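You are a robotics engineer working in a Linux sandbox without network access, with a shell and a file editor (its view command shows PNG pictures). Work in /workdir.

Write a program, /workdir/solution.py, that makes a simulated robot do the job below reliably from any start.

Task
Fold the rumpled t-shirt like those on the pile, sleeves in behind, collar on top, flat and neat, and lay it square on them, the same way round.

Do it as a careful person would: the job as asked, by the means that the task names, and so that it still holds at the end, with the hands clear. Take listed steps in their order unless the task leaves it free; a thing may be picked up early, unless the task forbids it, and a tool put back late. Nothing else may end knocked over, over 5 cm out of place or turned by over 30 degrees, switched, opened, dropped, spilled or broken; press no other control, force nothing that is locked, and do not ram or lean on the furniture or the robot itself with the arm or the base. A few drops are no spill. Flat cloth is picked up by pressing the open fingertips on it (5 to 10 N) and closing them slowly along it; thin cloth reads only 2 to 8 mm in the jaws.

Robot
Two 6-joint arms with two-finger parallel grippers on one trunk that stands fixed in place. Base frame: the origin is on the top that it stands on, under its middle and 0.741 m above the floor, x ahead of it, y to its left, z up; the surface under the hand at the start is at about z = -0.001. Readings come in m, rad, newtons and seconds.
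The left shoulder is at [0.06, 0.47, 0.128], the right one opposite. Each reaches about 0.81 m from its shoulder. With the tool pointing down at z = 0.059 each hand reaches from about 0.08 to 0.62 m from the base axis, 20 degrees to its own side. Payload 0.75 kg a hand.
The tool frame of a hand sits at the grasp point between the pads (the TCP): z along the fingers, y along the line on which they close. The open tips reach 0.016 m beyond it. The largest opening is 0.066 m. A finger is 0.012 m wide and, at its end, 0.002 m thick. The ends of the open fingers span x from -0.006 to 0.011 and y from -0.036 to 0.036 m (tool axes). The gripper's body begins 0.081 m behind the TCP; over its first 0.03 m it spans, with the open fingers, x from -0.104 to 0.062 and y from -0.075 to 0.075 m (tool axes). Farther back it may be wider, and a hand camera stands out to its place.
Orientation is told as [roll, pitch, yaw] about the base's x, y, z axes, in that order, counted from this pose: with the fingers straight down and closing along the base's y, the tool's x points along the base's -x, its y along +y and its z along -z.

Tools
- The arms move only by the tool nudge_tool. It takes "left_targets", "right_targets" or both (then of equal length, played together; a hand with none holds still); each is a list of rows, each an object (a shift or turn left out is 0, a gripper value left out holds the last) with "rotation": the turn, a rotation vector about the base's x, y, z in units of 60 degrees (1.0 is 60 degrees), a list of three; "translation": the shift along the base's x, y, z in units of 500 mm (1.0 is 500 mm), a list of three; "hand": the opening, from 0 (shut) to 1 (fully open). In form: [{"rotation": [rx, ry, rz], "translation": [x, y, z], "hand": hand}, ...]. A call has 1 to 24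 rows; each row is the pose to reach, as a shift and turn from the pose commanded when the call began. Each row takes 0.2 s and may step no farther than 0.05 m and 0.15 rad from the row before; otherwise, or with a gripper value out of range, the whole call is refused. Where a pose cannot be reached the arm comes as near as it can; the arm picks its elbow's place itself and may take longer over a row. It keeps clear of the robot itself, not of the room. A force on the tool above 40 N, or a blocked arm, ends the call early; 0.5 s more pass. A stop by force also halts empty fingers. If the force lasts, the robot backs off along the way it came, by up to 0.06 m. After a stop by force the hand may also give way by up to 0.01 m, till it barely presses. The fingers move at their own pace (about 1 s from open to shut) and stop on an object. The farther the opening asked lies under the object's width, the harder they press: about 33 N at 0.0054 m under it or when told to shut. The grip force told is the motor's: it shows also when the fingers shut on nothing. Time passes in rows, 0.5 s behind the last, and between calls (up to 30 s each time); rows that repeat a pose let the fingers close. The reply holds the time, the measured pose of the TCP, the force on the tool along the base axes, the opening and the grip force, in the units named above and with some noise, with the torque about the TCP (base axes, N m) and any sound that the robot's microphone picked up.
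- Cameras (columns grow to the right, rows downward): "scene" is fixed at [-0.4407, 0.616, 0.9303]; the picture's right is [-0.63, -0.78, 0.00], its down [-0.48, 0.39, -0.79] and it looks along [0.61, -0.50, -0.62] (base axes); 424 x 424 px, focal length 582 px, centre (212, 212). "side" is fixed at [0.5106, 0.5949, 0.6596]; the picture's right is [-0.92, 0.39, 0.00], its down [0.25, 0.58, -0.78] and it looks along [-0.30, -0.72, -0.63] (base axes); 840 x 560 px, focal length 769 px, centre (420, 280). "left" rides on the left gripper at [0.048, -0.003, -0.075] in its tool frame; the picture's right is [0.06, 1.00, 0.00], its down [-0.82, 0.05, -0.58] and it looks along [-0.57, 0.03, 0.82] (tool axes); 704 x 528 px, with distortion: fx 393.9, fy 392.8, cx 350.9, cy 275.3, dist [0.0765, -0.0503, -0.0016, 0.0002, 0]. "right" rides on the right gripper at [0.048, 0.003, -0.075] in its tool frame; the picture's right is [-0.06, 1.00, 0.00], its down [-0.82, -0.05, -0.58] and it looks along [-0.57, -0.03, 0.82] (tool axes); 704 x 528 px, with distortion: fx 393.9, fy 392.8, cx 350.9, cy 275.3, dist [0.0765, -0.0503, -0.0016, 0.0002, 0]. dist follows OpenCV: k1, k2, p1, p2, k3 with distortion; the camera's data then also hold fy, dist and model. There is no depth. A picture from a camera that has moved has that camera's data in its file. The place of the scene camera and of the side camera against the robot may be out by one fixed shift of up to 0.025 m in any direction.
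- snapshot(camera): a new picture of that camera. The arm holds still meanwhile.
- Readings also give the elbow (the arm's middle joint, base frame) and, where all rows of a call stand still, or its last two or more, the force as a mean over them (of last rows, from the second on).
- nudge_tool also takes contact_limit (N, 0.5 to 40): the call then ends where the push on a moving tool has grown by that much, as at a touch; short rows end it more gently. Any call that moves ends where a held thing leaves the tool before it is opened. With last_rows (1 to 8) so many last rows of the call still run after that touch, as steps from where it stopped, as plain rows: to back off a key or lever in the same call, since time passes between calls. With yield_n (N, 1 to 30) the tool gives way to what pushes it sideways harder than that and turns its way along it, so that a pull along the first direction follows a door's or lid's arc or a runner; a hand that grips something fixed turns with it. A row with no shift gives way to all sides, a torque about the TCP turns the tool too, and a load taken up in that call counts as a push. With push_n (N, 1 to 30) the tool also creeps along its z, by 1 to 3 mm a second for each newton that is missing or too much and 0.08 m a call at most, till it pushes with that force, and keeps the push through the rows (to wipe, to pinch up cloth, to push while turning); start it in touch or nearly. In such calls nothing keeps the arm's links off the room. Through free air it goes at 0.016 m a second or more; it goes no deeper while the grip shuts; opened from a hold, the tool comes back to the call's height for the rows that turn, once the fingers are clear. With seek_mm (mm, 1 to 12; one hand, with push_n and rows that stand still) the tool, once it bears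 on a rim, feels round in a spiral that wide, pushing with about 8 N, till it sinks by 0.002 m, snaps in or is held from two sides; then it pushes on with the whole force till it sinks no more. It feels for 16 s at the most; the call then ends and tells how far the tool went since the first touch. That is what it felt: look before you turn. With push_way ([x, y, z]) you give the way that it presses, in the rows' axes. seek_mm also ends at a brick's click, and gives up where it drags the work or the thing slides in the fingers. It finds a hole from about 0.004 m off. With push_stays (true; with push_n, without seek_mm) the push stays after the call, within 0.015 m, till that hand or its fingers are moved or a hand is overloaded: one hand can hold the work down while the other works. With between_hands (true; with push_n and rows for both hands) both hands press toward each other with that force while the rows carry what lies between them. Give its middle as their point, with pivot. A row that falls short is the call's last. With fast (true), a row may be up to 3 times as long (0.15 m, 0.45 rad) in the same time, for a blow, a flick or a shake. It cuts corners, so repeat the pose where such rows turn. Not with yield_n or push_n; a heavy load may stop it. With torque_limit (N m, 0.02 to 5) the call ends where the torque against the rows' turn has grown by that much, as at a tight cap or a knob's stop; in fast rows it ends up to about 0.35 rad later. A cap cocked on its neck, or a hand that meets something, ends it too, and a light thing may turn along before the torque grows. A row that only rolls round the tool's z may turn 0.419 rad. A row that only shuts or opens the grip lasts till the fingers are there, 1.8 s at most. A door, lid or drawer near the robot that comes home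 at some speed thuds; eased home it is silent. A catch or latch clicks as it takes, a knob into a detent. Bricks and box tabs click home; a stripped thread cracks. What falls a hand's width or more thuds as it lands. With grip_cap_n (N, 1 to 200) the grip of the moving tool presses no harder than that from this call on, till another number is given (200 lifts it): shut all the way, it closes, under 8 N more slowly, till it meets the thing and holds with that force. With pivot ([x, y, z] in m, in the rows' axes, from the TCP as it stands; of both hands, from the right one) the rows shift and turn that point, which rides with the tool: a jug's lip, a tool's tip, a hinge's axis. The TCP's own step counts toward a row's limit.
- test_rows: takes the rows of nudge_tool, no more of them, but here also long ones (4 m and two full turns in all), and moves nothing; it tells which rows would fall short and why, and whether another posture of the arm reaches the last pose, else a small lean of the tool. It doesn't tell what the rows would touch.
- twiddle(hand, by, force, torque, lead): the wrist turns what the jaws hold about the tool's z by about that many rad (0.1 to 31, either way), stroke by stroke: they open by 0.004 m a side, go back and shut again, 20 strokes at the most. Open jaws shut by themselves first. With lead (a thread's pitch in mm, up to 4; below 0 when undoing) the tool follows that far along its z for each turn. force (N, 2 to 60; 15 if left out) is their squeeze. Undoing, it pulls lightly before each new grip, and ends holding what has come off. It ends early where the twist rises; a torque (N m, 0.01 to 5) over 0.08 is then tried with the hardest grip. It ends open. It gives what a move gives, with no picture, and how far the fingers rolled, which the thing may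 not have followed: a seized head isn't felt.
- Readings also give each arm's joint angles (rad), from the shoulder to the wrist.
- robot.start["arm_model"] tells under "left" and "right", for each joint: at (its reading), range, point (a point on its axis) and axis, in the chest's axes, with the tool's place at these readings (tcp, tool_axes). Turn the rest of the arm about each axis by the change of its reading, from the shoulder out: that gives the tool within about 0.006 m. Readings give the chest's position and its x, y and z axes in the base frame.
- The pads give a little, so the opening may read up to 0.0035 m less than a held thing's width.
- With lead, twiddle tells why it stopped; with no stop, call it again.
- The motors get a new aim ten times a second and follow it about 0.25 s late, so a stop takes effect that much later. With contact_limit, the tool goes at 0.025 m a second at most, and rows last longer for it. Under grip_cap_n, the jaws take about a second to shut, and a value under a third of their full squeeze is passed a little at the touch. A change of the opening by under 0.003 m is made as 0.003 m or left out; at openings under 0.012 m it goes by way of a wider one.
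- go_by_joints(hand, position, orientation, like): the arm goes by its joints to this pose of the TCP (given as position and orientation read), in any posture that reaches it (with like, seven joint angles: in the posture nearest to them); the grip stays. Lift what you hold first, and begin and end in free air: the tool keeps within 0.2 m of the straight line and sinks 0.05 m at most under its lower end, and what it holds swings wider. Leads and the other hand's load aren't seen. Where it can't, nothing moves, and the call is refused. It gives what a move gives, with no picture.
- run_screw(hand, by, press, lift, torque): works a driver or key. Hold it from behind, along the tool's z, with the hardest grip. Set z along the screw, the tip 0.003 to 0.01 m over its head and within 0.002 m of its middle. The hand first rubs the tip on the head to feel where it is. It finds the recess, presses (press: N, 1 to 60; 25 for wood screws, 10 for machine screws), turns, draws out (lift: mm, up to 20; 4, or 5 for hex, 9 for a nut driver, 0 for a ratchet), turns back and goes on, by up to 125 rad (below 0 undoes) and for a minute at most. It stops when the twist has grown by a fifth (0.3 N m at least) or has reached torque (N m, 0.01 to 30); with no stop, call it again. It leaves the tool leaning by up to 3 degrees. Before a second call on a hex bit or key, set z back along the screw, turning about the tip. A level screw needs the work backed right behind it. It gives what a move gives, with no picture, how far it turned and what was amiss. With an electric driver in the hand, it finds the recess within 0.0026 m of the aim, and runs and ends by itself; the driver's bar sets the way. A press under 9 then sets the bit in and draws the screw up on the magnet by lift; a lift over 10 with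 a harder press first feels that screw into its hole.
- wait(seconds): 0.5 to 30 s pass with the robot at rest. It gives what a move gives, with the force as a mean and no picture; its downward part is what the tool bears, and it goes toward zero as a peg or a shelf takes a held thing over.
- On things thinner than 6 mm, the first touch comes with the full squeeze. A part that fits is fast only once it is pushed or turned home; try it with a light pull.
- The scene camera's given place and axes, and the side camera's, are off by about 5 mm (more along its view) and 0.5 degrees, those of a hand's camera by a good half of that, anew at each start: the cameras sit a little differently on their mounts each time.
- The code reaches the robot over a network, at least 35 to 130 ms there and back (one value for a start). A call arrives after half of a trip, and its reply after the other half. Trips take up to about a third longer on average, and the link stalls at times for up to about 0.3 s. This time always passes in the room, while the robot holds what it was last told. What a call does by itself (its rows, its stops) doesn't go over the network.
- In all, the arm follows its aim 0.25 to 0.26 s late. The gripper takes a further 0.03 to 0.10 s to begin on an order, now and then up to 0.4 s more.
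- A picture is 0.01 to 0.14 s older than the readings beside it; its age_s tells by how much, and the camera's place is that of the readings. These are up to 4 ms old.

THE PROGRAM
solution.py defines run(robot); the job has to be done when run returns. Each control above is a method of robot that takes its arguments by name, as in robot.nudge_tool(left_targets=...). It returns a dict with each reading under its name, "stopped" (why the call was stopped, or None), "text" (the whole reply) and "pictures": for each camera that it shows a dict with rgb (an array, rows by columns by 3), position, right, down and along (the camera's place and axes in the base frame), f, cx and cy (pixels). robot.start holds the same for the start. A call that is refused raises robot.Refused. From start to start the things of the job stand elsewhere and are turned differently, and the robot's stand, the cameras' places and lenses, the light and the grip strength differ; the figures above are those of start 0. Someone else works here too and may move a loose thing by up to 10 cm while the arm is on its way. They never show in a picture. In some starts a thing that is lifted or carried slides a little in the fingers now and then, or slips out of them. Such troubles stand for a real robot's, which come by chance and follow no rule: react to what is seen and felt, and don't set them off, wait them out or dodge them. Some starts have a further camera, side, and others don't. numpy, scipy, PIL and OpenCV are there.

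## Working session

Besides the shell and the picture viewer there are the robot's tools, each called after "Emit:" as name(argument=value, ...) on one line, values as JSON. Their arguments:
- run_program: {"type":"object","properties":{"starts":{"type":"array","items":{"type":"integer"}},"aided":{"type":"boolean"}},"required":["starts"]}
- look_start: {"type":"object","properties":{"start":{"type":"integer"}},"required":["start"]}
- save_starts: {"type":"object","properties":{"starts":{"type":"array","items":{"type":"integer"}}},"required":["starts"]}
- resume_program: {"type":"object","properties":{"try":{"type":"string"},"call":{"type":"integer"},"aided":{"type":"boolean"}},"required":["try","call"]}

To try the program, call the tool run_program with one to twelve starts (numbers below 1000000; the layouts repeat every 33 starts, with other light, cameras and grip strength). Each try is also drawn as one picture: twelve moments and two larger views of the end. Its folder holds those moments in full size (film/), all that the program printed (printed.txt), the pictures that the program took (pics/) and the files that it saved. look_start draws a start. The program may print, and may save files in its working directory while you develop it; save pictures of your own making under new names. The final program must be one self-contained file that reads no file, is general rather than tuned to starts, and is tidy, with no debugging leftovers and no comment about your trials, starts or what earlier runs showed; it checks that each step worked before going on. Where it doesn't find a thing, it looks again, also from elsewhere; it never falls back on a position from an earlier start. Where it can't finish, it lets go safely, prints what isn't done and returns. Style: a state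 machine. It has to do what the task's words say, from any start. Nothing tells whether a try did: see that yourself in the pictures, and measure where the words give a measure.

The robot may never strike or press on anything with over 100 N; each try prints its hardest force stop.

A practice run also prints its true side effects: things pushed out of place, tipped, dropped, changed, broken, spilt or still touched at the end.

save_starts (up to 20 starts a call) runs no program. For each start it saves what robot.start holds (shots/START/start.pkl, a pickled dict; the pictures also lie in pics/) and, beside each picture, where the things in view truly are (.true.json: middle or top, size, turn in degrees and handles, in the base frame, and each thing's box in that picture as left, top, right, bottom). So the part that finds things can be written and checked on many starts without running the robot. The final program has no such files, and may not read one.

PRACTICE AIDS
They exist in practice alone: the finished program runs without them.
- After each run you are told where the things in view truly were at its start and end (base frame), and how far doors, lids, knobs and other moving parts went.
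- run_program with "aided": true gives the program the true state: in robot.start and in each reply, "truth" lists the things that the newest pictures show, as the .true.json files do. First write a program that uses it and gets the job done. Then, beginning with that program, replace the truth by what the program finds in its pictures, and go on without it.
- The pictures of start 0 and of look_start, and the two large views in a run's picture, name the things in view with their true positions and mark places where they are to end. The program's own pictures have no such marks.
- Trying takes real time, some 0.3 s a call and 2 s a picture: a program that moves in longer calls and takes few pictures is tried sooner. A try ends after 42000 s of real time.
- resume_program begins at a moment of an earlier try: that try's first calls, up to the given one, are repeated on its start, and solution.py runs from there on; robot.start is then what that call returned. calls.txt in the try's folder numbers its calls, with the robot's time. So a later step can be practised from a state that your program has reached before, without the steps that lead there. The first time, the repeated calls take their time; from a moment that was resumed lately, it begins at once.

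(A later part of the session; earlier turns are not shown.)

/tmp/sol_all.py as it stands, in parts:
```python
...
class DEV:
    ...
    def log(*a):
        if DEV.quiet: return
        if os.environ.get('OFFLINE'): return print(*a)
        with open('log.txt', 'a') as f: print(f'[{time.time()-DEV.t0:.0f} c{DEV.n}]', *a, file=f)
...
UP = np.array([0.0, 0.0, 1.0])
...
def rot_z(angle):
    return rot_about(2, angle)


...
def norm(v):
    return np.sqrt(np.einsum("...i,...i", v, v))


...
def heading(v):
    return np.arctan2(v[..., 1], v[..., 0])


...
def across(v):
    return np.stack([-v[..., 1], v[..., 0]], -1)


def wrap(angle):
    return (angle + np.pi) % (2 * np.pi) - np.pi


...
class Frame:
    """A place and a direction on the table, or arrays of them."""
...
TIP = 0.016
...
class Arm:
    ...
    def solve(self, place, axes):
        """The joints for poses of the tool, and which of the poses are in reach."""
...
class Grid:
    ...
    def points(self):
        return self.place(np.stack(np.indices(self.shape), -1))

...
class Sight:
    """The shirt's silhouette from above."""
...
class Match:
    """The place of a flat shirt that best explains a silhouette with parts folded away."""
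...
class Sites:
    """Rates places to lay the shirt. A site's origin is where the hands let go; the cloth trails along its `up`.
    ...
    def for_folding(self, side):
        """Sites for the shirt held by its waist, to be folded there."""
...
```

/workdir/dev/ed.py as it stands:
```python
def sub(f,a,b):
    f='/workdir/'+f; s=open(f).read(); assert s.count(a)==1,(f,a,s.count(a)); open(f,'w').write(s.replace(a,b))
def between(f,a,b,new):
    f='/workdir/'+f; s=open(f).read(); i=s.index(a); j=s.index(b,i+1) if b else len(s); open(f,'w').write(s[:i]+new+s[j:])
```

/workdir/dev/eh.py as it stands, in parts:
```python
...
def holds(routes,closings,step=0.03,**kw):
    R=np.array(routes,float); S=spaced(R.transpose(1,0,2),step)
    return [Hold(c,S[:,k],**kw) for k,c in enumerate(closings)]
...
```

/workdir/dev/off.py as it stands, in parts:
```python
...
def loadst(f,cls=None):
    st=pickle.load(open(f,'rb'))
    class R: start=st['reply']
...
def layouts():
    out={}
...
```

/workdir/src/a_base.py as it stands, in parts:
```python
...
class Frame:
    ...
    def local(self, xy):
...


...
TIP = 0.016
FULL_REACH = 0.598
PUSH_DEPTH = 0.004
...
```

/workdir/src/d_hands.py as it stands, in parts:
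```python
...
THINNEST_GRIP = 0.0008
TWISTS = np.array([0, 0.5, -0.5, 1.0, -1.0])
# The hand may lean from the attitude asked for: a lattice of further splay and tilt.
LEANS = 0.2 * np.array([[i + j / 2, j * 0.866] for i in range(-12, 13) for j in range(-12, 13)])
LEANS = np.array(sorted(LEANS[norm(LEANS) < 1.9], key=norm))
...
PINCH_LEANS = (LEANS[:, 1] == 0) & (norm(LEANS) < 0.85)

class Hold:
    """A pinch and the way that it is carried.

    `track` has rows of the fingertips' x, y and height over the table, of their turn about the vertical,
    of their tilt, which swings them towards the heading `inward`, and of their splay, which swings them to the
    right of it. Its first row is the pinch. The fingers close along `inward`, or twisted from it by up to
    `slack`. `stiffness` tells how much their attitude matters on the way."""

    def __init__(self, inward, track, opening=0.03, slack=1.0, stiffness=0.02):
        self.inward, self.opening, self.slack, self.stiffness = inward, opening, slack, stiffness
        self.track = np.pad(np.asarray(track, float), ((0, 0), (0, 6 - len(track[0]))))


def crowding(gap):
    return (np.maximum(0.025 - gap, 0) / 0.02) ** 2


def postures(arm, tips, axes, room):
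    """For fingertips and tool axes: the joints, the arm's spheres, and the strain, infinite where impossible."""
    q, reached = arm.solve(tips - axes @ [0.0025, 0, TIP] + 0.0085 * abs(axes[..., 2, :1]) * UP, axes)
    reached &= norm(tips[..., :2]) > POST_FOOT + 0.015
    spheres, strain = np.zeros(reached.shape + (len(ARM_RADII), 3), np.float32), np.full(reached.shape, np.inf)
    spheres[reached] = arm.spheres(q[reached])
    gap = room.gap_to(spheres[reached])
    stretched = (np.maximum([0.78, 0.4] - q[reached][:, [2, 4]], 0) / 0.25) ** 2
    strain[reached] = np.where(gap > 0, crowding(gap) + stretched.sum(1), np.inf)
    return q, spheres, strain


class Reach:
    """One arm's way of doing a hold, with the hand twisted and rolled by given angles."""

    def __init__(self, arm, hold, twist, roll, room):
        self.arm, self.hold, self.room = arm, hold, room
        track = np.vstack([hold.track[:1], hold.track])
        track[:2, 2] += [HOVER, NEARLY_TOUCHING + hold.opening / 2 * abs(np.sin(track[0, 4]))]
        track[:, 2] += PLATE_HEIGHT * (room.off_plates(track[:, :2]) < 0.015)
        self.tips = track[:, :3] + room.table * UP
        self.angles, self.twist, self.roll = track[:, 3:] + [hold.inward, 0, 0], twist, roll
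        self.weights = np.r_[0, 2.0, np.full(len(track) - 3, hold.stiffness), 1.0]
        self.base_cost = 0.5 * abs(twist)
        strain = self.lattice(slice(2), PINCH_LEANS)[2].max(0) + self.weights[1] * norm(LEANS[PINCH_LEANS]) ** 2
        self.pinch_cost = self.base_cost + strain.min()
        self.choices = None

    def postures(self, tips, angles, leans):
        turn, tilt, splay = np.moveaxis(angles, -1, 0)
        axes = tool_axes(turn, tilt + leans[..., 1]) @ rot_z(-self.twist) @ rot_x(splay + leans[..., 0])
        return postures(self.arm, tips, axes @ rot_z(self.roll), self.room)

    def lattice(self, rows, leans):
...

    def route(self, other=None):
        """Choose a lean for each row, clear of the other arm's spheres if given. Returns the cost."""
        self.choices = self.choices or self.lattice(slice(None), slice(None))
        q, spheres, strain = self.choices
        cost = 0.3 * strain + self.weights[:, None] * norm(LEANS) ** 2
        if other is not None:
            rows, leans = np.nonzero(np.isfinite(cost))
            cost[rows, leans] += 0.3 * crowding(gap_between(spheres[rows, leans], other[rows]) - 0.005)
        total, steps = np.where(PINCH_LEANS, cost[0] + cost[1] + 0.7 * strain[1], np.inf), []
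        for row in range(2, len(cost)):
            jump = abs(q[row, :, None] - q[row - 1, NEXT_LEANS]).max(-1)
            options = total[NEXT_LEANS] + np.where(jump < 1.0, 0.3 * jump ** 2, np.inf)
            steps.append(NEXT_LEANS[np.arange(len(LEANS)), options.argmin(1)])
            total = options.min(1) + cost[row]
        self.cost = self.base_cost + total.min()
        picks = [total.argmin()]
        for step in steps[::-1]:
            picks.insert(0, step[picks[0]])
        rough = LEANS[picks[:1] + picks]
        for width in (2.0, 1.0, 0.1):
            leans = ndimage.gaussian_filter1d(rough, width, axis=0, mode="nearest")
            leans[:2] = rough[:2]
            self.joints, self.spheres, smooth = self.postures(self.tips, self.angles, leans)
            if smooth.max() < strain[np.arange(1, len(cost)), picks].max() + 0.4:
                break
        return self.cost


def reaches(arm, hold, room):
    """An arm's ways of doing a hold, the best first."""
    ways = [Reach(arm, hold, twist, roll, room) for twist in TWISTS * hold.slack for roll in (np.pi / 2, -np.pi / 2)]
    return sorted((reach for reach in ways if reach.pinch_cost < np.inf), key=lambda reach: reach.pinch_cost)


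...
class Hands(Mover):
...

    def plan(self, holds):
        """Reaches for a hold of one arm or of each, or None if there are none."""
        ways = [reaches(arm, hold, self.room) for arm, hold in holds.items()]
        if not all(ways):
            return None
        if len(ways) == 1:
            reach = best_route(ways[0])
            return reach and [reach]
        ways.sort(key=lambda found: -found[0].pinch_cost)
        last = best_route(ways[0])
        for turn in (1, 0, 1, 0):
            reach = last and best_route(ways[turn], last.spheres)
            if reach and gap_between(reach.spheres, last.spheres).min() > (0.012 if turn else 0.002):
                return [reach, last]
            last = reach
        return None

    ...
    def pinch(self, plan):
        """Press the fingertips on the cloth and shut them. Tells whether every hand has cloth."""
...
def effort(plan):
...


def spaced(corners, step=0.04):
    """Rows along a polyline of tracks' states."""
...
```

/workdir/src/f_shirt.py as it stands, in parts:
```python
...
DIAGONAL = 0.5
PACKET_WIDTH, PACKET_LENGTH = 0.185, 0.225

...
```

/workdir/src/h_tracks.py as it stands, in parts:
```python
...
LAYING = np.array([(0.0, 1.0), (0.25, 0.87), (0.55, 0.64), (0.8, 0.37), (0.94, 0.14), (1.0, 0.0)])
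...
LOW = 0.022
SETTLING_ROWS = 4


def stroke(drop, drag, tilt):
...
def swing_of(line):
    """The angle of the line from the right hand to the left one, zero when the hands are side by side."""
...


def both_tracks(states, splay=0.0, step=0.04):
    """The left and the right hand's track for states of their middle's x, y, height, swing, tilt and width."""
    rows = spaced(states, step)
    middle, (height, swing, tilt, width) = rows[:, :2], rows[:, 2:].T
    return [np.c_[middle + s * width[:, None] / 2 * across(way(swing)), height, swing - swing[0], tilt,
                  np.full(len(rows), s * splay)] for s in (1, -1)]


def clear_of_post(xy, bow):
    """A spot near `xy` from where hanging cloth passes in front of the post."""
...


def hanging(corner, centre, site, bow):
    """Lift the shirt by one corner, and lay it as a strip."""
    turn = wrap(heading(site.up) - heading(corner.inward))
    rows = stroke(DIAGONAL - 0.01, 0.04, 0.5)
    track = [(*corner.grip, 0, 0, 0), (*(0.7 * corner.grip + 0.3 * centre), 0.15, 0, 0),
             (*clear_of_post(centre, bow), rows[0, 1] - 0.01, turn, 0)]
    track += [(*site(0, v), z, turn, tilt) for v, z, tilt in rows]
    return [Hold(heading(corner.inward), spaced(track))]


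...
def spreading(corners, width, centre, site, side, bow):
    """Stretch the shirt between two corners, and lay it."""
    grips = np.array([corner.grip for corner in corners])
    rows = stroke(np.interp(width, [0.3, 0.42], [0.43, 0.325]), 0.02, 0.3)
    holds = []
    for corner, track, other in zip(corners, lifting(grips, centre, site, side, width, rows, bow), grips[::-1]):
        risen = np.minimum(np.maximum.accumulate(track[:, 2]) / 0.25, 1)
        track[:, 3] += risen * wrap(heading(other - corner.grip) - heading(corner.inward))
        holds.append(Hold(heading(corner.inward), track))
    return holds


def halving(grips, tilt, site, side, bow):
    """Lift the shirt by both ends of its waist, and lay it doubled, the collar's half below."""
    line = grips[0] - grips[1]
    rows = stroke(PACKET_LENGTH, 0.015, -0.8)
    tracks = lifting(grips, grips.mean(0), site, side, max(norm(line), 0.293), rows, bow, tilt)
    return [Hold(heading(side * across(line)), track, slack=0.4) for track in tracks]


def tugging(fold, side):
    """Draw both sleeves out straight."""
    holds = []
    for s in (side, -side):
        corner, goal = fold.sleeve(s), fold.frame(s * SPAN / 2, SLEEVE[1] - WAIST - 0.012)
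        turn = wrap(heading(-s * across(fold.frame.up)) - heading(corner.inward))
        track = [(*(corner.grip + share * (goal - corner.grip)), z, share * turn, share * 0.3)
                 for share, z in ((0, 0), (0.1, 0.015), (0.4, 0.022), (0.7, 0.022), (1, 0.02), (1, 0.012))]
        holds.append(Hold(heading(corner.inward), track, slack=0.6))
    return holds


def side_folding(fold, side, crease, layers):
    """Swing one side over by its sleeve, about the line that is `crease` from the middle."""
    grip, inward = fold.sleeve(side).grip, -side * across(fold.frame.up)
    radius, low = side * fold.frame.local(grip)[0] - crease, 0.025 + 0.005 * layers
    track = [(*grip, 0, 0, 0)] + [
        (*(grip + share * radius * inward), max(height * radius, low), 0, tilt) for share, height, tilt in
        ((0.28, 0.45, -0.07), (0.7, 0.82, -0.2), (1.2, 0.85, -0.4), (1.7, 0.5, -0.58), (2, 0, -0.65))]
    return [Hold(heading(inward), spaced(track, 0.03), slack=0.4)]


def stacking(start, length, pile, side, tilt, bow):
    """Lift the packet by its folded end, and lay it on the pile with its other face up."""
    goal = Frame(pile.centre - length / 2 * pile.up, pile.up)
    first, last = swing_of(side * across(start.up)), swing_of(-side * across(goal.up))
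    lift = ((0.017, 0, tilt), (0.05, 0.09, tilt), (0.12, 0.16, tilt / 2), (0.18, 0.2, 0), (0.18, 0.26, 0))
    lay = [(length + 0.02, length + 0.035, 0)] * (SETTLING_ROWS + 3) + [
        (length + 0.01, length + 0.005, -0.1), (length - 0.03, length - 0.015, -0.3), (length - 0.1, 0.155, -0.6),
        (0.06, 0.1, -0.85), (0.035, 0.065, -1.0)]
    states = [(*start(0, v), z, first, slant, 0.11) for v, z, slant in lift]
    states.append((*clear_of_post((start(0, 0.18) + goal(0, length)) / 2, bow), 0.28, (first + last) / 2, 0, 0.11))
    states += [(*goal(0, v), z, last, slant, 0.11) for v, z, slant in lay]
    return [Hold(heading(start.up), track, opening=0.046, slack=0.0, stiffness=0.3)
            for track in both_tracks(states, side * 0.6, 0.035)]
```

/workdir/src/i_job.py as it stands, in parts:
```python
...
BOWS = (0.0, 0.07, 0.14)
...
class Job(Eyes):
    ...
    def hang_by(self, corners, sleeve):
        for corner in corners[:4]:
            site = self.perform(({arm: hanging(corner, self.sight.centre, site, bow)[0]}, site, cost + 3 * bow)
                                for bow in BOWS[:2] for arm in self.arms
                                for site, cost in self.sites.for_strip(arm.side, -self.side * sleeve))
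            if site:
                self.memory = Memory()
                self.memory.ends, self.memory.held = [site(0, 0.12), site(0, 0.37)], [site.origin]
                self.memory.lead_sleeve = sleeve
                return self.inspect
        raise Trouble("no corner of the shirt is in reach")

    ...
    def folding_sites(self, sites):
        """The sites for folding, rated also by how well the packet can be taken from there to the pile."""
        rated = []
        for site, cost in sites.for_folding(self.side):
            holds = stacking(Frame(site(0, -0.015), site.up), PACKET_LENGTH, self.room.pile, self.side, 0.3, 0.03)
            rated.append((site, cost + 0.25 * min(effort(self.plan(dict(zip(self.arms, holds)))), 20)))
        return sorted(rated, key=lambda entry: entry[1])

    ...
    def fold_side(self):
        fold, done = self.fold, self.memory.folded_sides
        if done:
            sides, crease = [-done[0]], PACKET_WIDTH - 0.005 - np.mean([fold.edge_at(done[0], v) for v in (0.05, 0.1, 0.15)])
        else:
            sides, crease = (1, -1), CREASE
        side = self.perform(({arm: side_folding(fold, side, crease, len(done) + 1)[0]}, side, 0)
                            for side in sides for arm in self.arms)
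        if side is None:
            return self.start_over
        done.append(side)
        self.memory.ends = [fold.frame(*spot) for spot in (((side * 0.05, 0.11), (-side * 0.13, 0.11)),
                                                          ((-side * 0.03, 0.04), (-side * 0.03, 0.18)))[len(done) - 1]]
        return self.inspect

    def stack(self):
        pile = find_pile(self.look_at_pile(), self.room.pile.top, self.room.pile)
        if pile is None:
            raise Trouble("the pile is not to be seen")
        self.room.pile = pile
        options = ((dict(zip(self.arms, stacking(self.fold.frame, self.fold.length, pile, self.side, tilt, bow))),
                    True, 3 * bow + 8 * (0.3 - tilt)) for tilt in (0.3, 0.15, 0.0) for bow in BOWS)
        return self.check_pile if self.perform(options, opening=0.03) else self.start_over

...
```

```bash
cd /workdir/dev; python3 - <<'EOF'
from ed import *
f='src/d_hands.py'
between(f,'class Hold:','def crowding','''class Hold:
    """A pinch and the way that it is carried.

    `track` has rows of the fingertips' x, y and height over the table, of their turn about the vertical,
    of their tilt, which swings them towards the heading `inward`, and of their splay, which swings them to the
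    right of it. Its first row is the pinch. The fingers close along `inward` turned by `twist`.
    `stiffness` tells how much their attitude matters on the way, `cost` how much worse this hold is than others."""

    def __init__(self, inward, track, twist=0.0, cost=0.0, opening=0.03, stiffness=0.02):
        self.inward, self.twist, self.cost, self.opening, self.stiffness = inward, twist, cost, opening, stiffness
        self.track = np.pad(np.asarray(track, float), ((0, 0), (0, 6 - len(track[0]))))


def twisted(inward, track, slack=1.0):
    """The choice of holds whose fingers close up to `slack` off the heading `inward`."""
    return [Hold(inward, track, twist, 0.5 * abs(twist)) for twist in slack * np.linspace(-1, 1, 5)]


''')
sub(f,'TWISTS = np.array([0, 0.5, -0.5, 1.0, -1.0])\n','SAG = 0.022\n')
sub(f,'''    q, reached = arm.solve(tips - axes @ [0.0025, 0, TIP] + 0.0085 * abs(axes[..., 2, :1]) * UP, axes)
''','''    rise = 0.0085 * abs(axes[..., 2, 0]) + SAG * norm(tips[..., :2] - arm.shoulder[:2]) ** 2
    q, reached = arm.solve(tips - axes @ [0.0025, 0, TIP] + rise[..., None] * UP, axes)
''')
sub(f,'''with the hand twisted and rolled by given angles."""

    def __init__(self, arm, hold, twist, roll, room):''','''with the hand rolled by a given angle."""

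    def __init__(self, arm, hold, roll, room):''')
sub(f,"self.angles, self.twist, self.roll = track[:, 3:] + [hold.inward, 0, 0], twist, roll","self.angles, self.roll = track[:, 3:] + [hold.inward, 0, 0], roll")
sub(f,"        self.base_cost = 0.5 * abs(twist)\n","")
sub(f,"self.pinch_cost = self.base_cost +","self.pinch_cost = hold.cost +")
sub(f,"self.cost = self.base_cost +","self.cost = self.hold.cost +")
sub(f,"rot_z(-self.twist)","rot_z(-self.hold.twist)")
between(f,'def reaches(','    return sorted(','''def reaches(arm, holds, room):
    """An arm's ways of doing one of some holds, the best first."""
    ways = [Reach(arm, hold, roll, room) for hold in holds for roll in (np.pi / 2, -np.pi / 2)]
''')
sub(f,'''    def plan(self, holds):
        """Reaches for a hold of one arm or of each, or None if there are none."""
        ways = [reaches(arm, hold, self.room) for arm, hold in holds.items()]''','''    def plan(self, choices):
        """Reaches for one arm or for both, given each one's choice of holds; None if there are none."""
        ways = [reaches(arm, holds, self.room) for arm, holds in choices.items()]''')
f='src/h_tracks.py'
sub(f,"return [Hold(heading(corner.inward), spaced(track))]","return twisted(heading(corner.inward), spaced(track))")
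sub(f,"holds.append(Hold(heading(corner.inward), track))","holds.append(twisted(heading(corner.inward), track))")
sub(f,"[Hold(heading(side * across(line)), track, slack=0.4) for","[twisted(heading(side * across(line)), track, 0.4) for")
sub(f,"holds.append(Hold(heading(corner.inward), track, slack=0.6))","holds.append(twisted(heading(corner.inward), track, 0.6))")
sub(f,"return [Hold(heading(inward), spaced(track, 0.03), slack=0.4)]","return twisted(heading(inward), spaced(track, 0.03), 0.4)")
between(f,'def stacking(',None,'''def stacking(start, size, pile, side, bow, short):
    """Lift the packet by the corners of its fold, and lay it on the pile with its other face up.

    The hands stay `short` of the pile's collar by so much."""
    (width, length), inset = size, 0.015
    goal = Frame(pile.centre - (length / 2 - 0.006 + short / 3) * pile.up, pile.up)
    first, last = swing_of(side * across(start.up)), swing_of(-side * across(goal.up))
    apart, taut, top = width - 2 * inset, width - 2 * inset + 0.012, length + 0.015
    lift = ((inset, 0, 0.3), (0.05, 0.09, 0.3), (0.12, 0.16, 0.15), (0.18, 0.2, 0), (0.18, 0.26, 0))
    share, height = LAYING.T
    lay = np.c_[inset + (length - 0.005 - 2 * short / 3) * (1 - share), 0.065 + (top - 0.065) * height, -share]
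    lay = np.vstack([[lay[0, 0], top + 0.025, 0]] * (SETTLING_ROWS + 3) + [lay])
    states = [(*start(0, v), z, first, slant, apart) for v, z, slant in lift]
    states.append((*clear_of_post((start(0, 0.18) + goal(0, length)) / 2, bow), 0.28, (first + last) / 2, 0, taut))
    states += [(*goal(0, v), z, last, slant, taut) for v, z, slant in lay]

    def hold(track, sign, slant, splay):
        # The packet hangs as wide as it lay if the fingers keep nearly their angle to its edges.
        risen = np.minimum(np.maximum.accumulate(track[:, 2]) / 0.2, 1)
        more = np.c_[np.zeros((len(track), 3)), slant * risen, 0 * risen, splay + (1 - risen) * (FLARE - slant)]
        return Hold(heading(start.up) - sign * slant, track + sign * more, cost=0.5 * abs(slant - 0.8),
                    opening=0.044, stiffness=0.3)

    return [[hold(track, sign, slant, splay) for slant in (0.4, 0.8, 1.1) for splay in (0.55, 0.9, 1.25)]
            for track, sign in zip(both_tracks(states, 0.035), (side, -side))]


''')
sub(f,"SETTLING_ROWS = 4\n","SETTLING_ROWS = 4\nFLARE = 0.25\n")
sub(f,"def both_tracks(states, splay=0.0, step=0.04):","def both_tracks(states, step=0.04):")
sub(f,''' height, swing - swing[0], tilt,
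                  np.full(len(rows), s * splay)] for s in (1, -1)]''',''' height, swing - swing[0], tilt, 0 * tilt]
            for s in (1, -1)]''')
f='src/i_job.py'
sub(f,"self.sight.centre, site, bow)[0]}","self.sight.centre, site, bow)}")
sub(f,"len(done) + 1)[0]}","len(done) + 1)}")
sub(f,"stacking(Frame(site(0, -0.015), site.up), PACKET_LENGTH, self.room.pile, self.side, 0.3, 0.03)","stacking(Frame(site(0, -0.015), site.up), (PACKET_WIDTH, PACKET_LENGTH), self.room.pile, self.side, 0.03, 0)")
sub(f,'''stacking(self.fold.frame, self.fold.length, pile, self.side, tilt, bow))),
                    True, 3 * bow + 8 * (0.3 - tilt)) for tilt in (0.3, 0.15, 0.0) for bow in BOWS)''','''stacking(self.fold.frame, (self.fold.width, self.fold.length), pile, self.side, bow, short))),
                    True, 3 * bow + (short / 0.012) ** 2) for short in (0, 0.012, 0.024, 0.036, 0.048) for bow in BOWS)''')
sub('src/f_shirt.py',"PACKET_WIDTH, PACKET_LENGTH = 0.185, 0.225","PACKET_WIDTH, PACKET_LENGTH = 0.172, 0.225")
EOF
cat > t13.py <<'EOF'
from off import *
L=layouts()
E,V,st=loadst('../runs/011_start8/st03.pkl')
for a in E.arms: a.offsets=a.offsets*0
for n in [int(a) for a in sys.argv[1:]] or sorted(L):
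    r,T=L[n]; E.room=r; s=Sites(E.arms,r); side=1 if r.pile.up[0]<0 else -1; out=[]; t0=time.time()
    for c,cc in s.for_folding(side)[:3]:
        o=[]
        for short in (0,0.024,0.048):
            p=E.plan(dict(zip(E.arms,stacking(Frame(c(0,-0.015),c.up),(0.172,0.225),r.pile,side,0.03,short)))); o.append('%.1f'%effort(p))
            if effort(p)<3: break
        out.append('%.1f:'%cc+'/'.join(o))
    print(n,*out,end=' | ',flush=True)
print(time.time()-t0)
EOF
(python3 t13.py $(seq 0 16) > /tmp/a.txt &  python3 t13.py $(seq 17 32) > /tmp/b.txt; wait); cat /tmp/a.txt /tmp/b.txt
```

```text
0 0.1:2.5 0.1:2.4 0.1:2.4 | 1 0.1:8.8/6.3/4.1 0.1:8.9/6.4/4.1 0.1:9.0/6.4/4.3 | 2 2.0:6.5/5.7/4.9 2.4:6.6/5.6/4.9 2.6:6.6/5.6/4.8 | 3 0.0:1.4 0.0:1.4 0.1:1.4 | 4 0.1:5.1/3.9/3.0 0.1:inf/4.2/3.2 0.1:inf/3.5/2.6 | 5 0.1:3.0/3.1/3.3 0.1:3.0 0.2:3.0/3.1/3.3 | 6 0.0:4.6/4.8/4.8 0.0:4.6/4.8/4.8 0.0:4.7/4.9/4.9 | 7 0.4:1.2 0.5:2.1 0.6:1.2 | 8 0.0:3.9/3.9/4.0 0.0:3.9/3.9/4.0 0.0:3.9/3.9/4.0 | 9 0.0:2.5 0.0:2.5 0.0:2.5 | 10 0.2:4.0/4.3/4.6 0.2:4.0/4.3/4.6 0.3:4.2/4.5/4.8 | 11 0.1:0.5 0.1:0.5 0.1:0.6 | 12 0.4:2.7 0.4:2.8 0.4:2.6 | 13 0.2:3.1/2.0 0.2:3.1/2.1 0.2:3.0 | 14 0.1:1.2 0.1:1.2 0.1:1.4 | 15 0.4:0.3 0.4:0.4 0.4:0.4 | 16 0.1:0.9 0.1:0.9 0.1:0.9 | 2.287461280822754
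17 0.1:0.4 0.2:0.5 0.2:0.7 | 18 0.1:1.0 0.1:1.1 0.1:1.0 | 19 0.1:6.6/5.2/4.2 0.1:6.6/5.2/4.2 0.1:inf/5.1/4.1 | 20 0.2:2.8 0.3:3.6/2.8 0.3:2.8 | 21 0.0:0.9 0.0:0.9 0.0:0.9 | 22 0.0:3.3/2.9 0.0:3.1/2.8 0.0:3.2/2.9 | 23 0.1:2.6 0.1:2.7 0.2:2.6 | 24 0.1:4.1/3.3/2.4 0.1:3.9/3.1/2.2 0.1:4.0/3.3/2.5 | 25 0.2:3.3/2.1 0.2:3.2/2.0 0.2:3.3/2.2 | 26 0.0:inf/inf/inf 0.0:inf/inf/inf 0.0:inf/inf/inf | 27 0.1:3.4/2.3 0.1:3.3/2.2 0.1:3.3/2.2 | 28 0.1:5.1/3.3/2.2 0.1:5.0/3.2/2.1 0.1:4.9/3.2/2.1 | 29 0.3:1.9 0.4:1.9 0.5:2.8 | 30 0.1:3.7/2.2 0.1:3.6/2.3 0.1:3.4/2.1 | 31 1.3:0.7 1.7:1.2 1.8:1.7 | 32 0.0:7.5/7.7/8.1 0.1:7.8/7.6/8.1 0.1:7.8/7.7/8.2 | 9.888848066329956
```

```bash
cd /workdir/dev; python3 - <<'EOF'
from ed import *
sub('src/d_hands.py',"            leans[:2] = rough[:2]\n","            leans[:2] = rough[:2]\n            self.leans = leans  #DEV\n")
EOF
cat > t14.py <<'EOF'
from off import *
L=layouts()
E,V,st=loadst('../runs/011_start8/st03.pkl')
np.set_printoptions(precision=1)
for a in E.arms: a.offsets=a.offsets*0
for n in [int(a) for a in sys.argv[1:]]:
    r,T=L[n]; E.room=r; s=Sites(E.arms,r); side=1 if r.pile.up[0]<0 else -1; c,cc=s.for_folding(side)[0]
    H=stacking(Frame(c(0,-0.015),c.up),(0.172,0.225),r.pile,side,0.03,0.048*(n==26)); p=E.plan(dict(zip(E.arms,H)))
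    if not p:
        for a,h in zip(E.arms,H): print(n,a.name,np.round(1e3*norm(h[0].track[:,:3]-a.shoulder))[-18:])
        continue
    for k in p:
        st=k.postures(k.tips,k.angles,k.leans)[2]; m=np.flatnonzero(k.hold.track[:,4]==0)[-1]+1
        print(n,k.arm.name[0],'%.1f'%k.cost,'diag %.1f splay %.2f roll %d'%(abs(wrap(k.hold.inward-heading(c.up))),k.hold.track[-1,5],np.sign(k.roll)),*['%s %.1f;'%(k.leans[i],st[i]) for i in (1,m,m+6,-1)])
EOF
python3 t14.py 1 2 4 6 8 10 19 26 32
```

```text
1 r 0.4 diag 0.8 splay 0.55 roll 1 [0. 0.] 0.0; [0. 0.] 0.0; [0. 0.] 0.0; [0. 0.] 0.0;
1 l 8.4 diag 0.8 splay -0.55 roll 1 [0. 0.] 0.0; [-0.1 -1.2] 0.6; [ 0.1 -0.2] 0.0; [0.  0.3] 0.1;
2 r 4.6 diag 0.4 splay -0.55 roll -1 [-0.6  0. ] 0.0; [ 0.3 -0.6] 0.2; [ 0. -0.] 0.0; [ 0. -0.] 0.0;
2 l 1.9 diag 0.8 splay 0.90 roll -1 [0. 0.] 0.0; [0. 0.] 0.0; [0. 0.] 0.0; [0. 0.] 0.0;
4 r 3.9 diag 0.8 splay -0.55 roll -1 [0. 0.] 0.0; [ 0.1 -0.8] 0.5; [-0.2 -0. ] 0.0; [-0.3  0.2] 0.0;
4 l 1.1 diag 0.8 splay 0.90 roll 1 [0.2 0. ] 0.0; [-0.1  0. ] 0.0; [-0.3  0.2] 0.0; [-0.3 -0. ] 0.0;
6 r 0.6 diag 0.4 splay 0.55 roll 1 [0. 0.] 0.0; [-0.1  0. ] 0.0; [-0.1  0.1] 0.0; [-0.  0.] 0.0;
6 l 4.0 diag 0.8 splay -0.55 roll -1 [0. 0.] 0.0; [-0.2  0. ] 0.0; [0.  0.7] 0.0; [0.3 1.2] 1.4;
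8 r 0.5 diag 0.8 splay 0.55 roll 1 [0. 0.] 0.0; [-0.1 -0.1] 0.0; [-0.  0.] 0.0; [-0.  0.] 0.0;
8 l 3.4 diag 0.8 splay -0.90 roll -1 [0. 0.] 0.0; [-0.1 -0.1] 0.0; [0.2 0.3] 0.0; [0.5 1.1] 0.4;
10 r 1.2 diag 0.8 splay 0.55 roll 1 [0.2 0. ] 0.0; [-0.  0.] 0.0; [-0.2  0. ] 0.0; [-0.4  0.3] 0.6;
10 l 2.8 diag 0.8 splay -0.55 roll -1 [0. 0.] 0.0; [-0.  0.] 0.0; [0.1 0.5] 0.0; [0.2 1. ] 1.0;
19 r 4.2 diag 1.1 splay -0.90 roll -1 [0. 0.] 0.0; [ 0.2 -0.9] 0.3; [-0.  0.] 0.0; [-0.4  0.1] 0.0;
19 l 2.5 diag 0.4 splay 0.55 roll 1 [0.2 0. ] 0.3; [0. 0.] 0.0; [-0.3  0.2] 0.0; [-0.7 -0.2] 0.0;
26 left [819. 819. 819. 819. 819. 819. 819. 815. 796. 777. 762. 748. 734. 716. 700. 692. 684. 679.]
26 right [273. 273. 273. 273. 273. 273. 273. 262. 241. 222. 206. 191. 179. 165. 157. 156. 159. 167.]
32 r 3.3 diag 0.4 splay 0.55 roll 1 [0. 0.] 0.0; [0. 0.] 0.0; [-0.1  0.2] 0.0; [-0.7  0.9] 1.5;
32 l 4.3 diag 0.8 splay -0.55 roll -1 [0. 0.] 0.0; [-0.2  0. ] 0.0; [-0.1  0.7] 0.0; [-0.   1.4] 0.1;
```

```bash
cd /workdir/dev; python3 - <<'EOF'
from ed import *
f='src/d_hands.py'
sub(f,"""        self.weights = np.r_[0, 2.0, np.full(len(track) - 3, hold.stiffness), 1.0]
        strain = self.lattice(slice(2), PINCH_LEANS)[2].max(0) + self.weights[1] * norm(LEANS[PINCH_LEANS]) ** 2
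""","""        self.leaning = np.array([(0, 0), (2, 2)] + [(hold.stiffness, 0.02)] * (len(track) - 3) + [(0.7, 1)]) @ LEANS.T ** 2
        strain = self.lattice(slice(2), PINCH_LEANS)[2].max(0) + self.leaning[1, PINCH_LEANS]
""")
sub(f,"cost = 0.3 * strain + self.weights[:, None] * norm(LEANS) ** 2","cost = 0.3 * strain + self.leaning")
sub(f,"how much their attitude matters","how much their splay matters")
f='src/h_tracks.py'
sub(f,"The hands stay `short` of the pile's collar by so much.","The hands stay `short` of the pile's collar by so much, for the sake of the farther arm.")
sub(f,"(length / 2 - 0.006 + short / 3)","(length / 2 - 0.006 + short / 4)")
sub(f,"(length - 0.005 - 2 * short / 3)","(length - 0.005 - 0.75 * short)")
sub(f,"    states += [(*goal(0, v), z, last, slant, taut) for v, z, slant in lay]","""    aside = 0.4 * short * np.sign(-pile.centre[1] * pile.up[0])
    states += [(*goal(aside * v / length, v), z, last, min(slant, -20 * short), taut) for v, z, slant in lay]""")
EOF
python3 t14.py 1 4 26 32
```

```text
1 r 0.6 diag 0.4 splay 0.55 roll 1 [0. 0.] 0.0; [-0.1 -0.1] 0.0; [-0.1 -0. ] 0.0; [-0. -0.] 0.0;
1 l 1.6 diag 0.8 splay -0.55 roll -1 [0. 0.] 0.0; [ 0.1 -1.6] 0.0; [ 0.2 -0.7] 0.0; [0. 0.] 0.0;
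4 r 0.8 diag 0.8 splay -0.55 roll -1 [0. 0.] 0.0; [ 0.  -1.1] 0.0; [-0.1 -0.3] 0.0; [-0.3  0.1] 0.0;
4 l 1.0 diag 0.8 splay 0.90 roll 1 [0.2 0. ] 0.0; [-0.1  0. ] 0.0; [-0.3  0.2] 0.0; [-0.3 -0. ] 0.0;
26 left [782. 808. 808. 808. 808. 808. 808. 808. 804. 787. 769. 749. 729. 713. 699. 691. 685. 680.]
26 right [294. 283. 283. 283. 283. 283. 283. 283. 272. 251. 232. 208. 187. 172. 162. 160. 161. 168.]
32 r 2.7 diag 0.4 splay 0.55 roll 1 [0. 0.] 0.0; [-0.   0.1] 0.0; [-0.1  0.5] 0.0; [-0.9  0.8] 0.5;
32 l 2.5 diag 0.8 splay -0.55 roll -1 [0. 0.] 0.0; [-0.2  0.4] 0.0; [-0.1  0.9] 0.0; [-0.   1.3] 0.5;
```

```bash
cd /workdir/dev; python3 - <<'EOF'
from ed import *
f='src/d_hands.py'
sub(f,"[(hold.stiffness, 0.02)]","[hold.stiffness]")
sub(f,"stiffness=0.02)","stiffness=(0.02, 0.02))")
sub(f,"how much their splay matters on the way, `cost` how much worse this hold is than others.","how much splay and tilt matter on the way, `cost` how much worse this hold is than others.")
sub('src/h_tracks.py',"stiffness=0.3","stiffness=(0.3, 0.08)")
from off import *
L=layouts()
E,V,st=loadst('../runs/011_start8/st03.pkl')
for a in E.arms: a.offsets=a.offsets*0
r,T=L[26]; E.room=r; s=Sites(E.arms,r); side=-1; c,cc=s.for_folding(side)[0]
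H=stacking(Frame(c(0,-0.015),c.up),(0.172,0.225),r.pile,side,0.03,0.048)
for a,h in zip(E.arms,H):
    for roll in (1,-1):
        k=Reach(a,h[4],roll*np.pi/2,r); print(k.route(),np.isfinite(k.choices[2]).sum(1)[-16:])
EOF
```

```text
inf [ 0  0  0  0  0  0  2  6 12 25 50 66 74 72 64 53]
inf [ 0  0  0  0  0  0  2  7 11 25 47 66 70 71 67 62]
1.5365580651916857 [226 226 226 226 226 226 227 211 197 171 135 114  99  90  81  65]
3.6385492943865305 [215 215 215 215 215 215 222 208 191 146 108  89  69  63  52  38]
```

```bash
cd /workdir/dev; sed -i 's/^FULL_REACH = 0.598/FULL_REACH = 0.603/' ../src/a_base.py; python3 t14.py 26; cat > t15.py <<'EOF'
from off import *
# measure flat outline/print from T states with truth
for f in sys.argv[1:]:
    E,V,st=loadst(f); S=Sight(V,E.room); M=Match(S); T=np.array(st['truth']['own_corners']); P=M.frame.local(S.grid.points()[S.printed]); t=P[(P[:,1]<0.25)&(abs(P[:,0])>0.02)]
    k=int(f[-6:-4]); L=[l for l in open(os.path.dirname(f)+'/log.txt').read().split('MARK %d '%k)[1].split('\n') if ' half ' in l][0].split('half')[1]
    u,v=M.frame.local(S.outline).T; e=[(abs(v-0.19)<0.04)&(abs(s*u-0.16)<0.02) for s in (1,-1)]
    print(f[17:],'hem',np.round(1e3*M.frame.local(T[:2,:2])[:,1]),np.round(T[:2,2]*1e3),'text v',np.round(1e3*np.percentile(t[:,1],[5,50,95])),'u',np.round(1e3*np.percentile(t[:,0],[1,99])),'slope %.2f'%np.polyfit(t[:,0],t[:,1],1)[0],'edges',np.round([np.polyfit(v[k],u[k],1)[0] for k in e],2),L)
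EOF
R=../runs/040_start; python3 t15.py ${R}1/st03.pkl ${R}3/st03.pkl ${R}4/st04.pkl ${R}7/st04.pkl ${R}20/st03.pkl ${R}24/st03.pkl ${R}0/st13.pkl ${R}9/st11.pkl ${R}13/st11.pkl ${R}14/st03.pkl ${R}31/st03.pkl
```

```text
26 r 0.5 diag 0.8 splay 0.55 roll 1 [0. 0.] 0.0; [0. 0.] 0.0; [0. 0.] 0.0; [-0.3 -0. ] 0.0;
26 l 6.4 diag 0.8 splay -1.25 roll 1 [0. 0.] 0.0; [-0.1 -0.2] 0.0; [ 0.2 -0.7] 0.6; [0.  0.3] 0.0;
1/st03.pkl hem [-3. -2.] [-6. -2.] text v [219. 226. 234.] u [-45.  49.] slope 0.01 edges [ 0.05 -0.02]  [0.324 0.227 0.225 0.209 0.201]
3/st03.pkl hem [-10. -10.] [1. 4.] text v [219. 228. 237.] u [-44.  51.] slope -0.00 edges [0.02 0.02]  [0.326 0.23  0.228 0.232 0.197]
4/st04.pkl hem [39. 27.] [-37. -29.] text v [231. 239. 248.] u [-49.  48.] slope -0.01 edges [ 0.01 -0.  ]  [0.322 0.239 0.23  0.239 0.217]
7/st04.pkl hem [59.  3.] [-81.   3.] text v [231. 240. 249.] u [-47.  50.] slope -0.02 edges [ 0.04 -0.01]  [0.321 0.221 0.237 0.238 0.208]
20/st03.pkl hem [-10.  -8.] [-5.  1.] text v [219. 227. 236.] u [-46.  51.] slope -0.00 edges [ 0.04 -0.01]  [0.315 0.228 0.229 0.239 0.196]
24/st03.pkl hem [16. -9.] [-51.  -1.] text v [217. 226. 237.] u [-180.  168.] slope -0.02 edges [0.05 0.01]  [0.323 0.223 0.221 0.208 0.207]
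0/st13.pkl hem [-4. -3.] [6. 9.] text v [219. 227. 235.] u [-47.  48.] slope -0.04 edges [ 0.03 -0.01]  [0.323 0.221 0.226 0.244 0.213]
9/st11.pkl hem [ 7. -2.] [5. 0.] text v [215. 219. 222.] u [-32.  34.] slope 0.02 edges [ 0.02 -0.02]  [0.315 0.224 0.229 0.203 0.174]
13/st11.pkl hem [52.  4.] [-81.  13.] text v [218. 227. 236.] u [-48.  48.] slope -0.03 edges [-0.02 -0.03]  [0.319 0.217 0.209 0.236 0.202]
14/st03.pkl hem [-6. -9.] [-7.  3.] text v [217. 226. 236.] u [-46.  51.] slope 0.01 edges [0.01 0.  ]  [0.328 0.217 0.223 0.252 0.198]
31/st03.pkl hem [ 54. -12.] [-87.   9.] text v [219. 228. 238.] u [-47.  49.] slope -0.00 edges [0.02 0.01]  [0.325 0.225 0.228 0.201 0.193]
```

```bash
cd /workdir && ls dev src && wc -l src/*.py && cat dev/mk.sh
```

```text
dev:
cal1.py
cal2.py
common.py
crop.py
dry.py
dryx.py
e1.py
e10.py
e11.py
e12.py
e13.py
e2.py
e3.py
e4.py
e5.py
e6.py
e7.py
e8.py
e9.py
ed.py
eh.py
hm.py
kin.py
last.sh
layouts.pkl
lg.sh
lib0.py
mk.sh
mont.py
off.py
queue.txt
sc.py
show.py
sol.py
t1.py
t10.py
t11.py
t12.py
t13.py
t14.py
t15.py
t2.py
t3.py
t4.py
t5.py
t6.py
t7.py
t8.py
t9.py
var.sh
var.txt
x.py
x2.py

src:
a_base.py
b_vision.py
c_motion.py
d_hands.py
dev.py
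e_look.py
f_shirt.py
g_place.py
h_tracks.py
i_job.py
  256 src/a_base.py
  294 src/b_vision.py
  149 src/c_motion.py
  187 src/d_hands.py
   90 src/dev.py
  123 src/e_look.py
  181 src/f_shirt.py
  134 src/g_place.py
  125 src/h_tracks.py
  288 src/i_job.py
 1827 total
#!/bin/sh
cd /workdir; cat src/dev.py src/[a-z]_*.py $(for f in "$@"; do echo dev/$f.py; done) > solution.py; python3 -m py_compile solution.py
```

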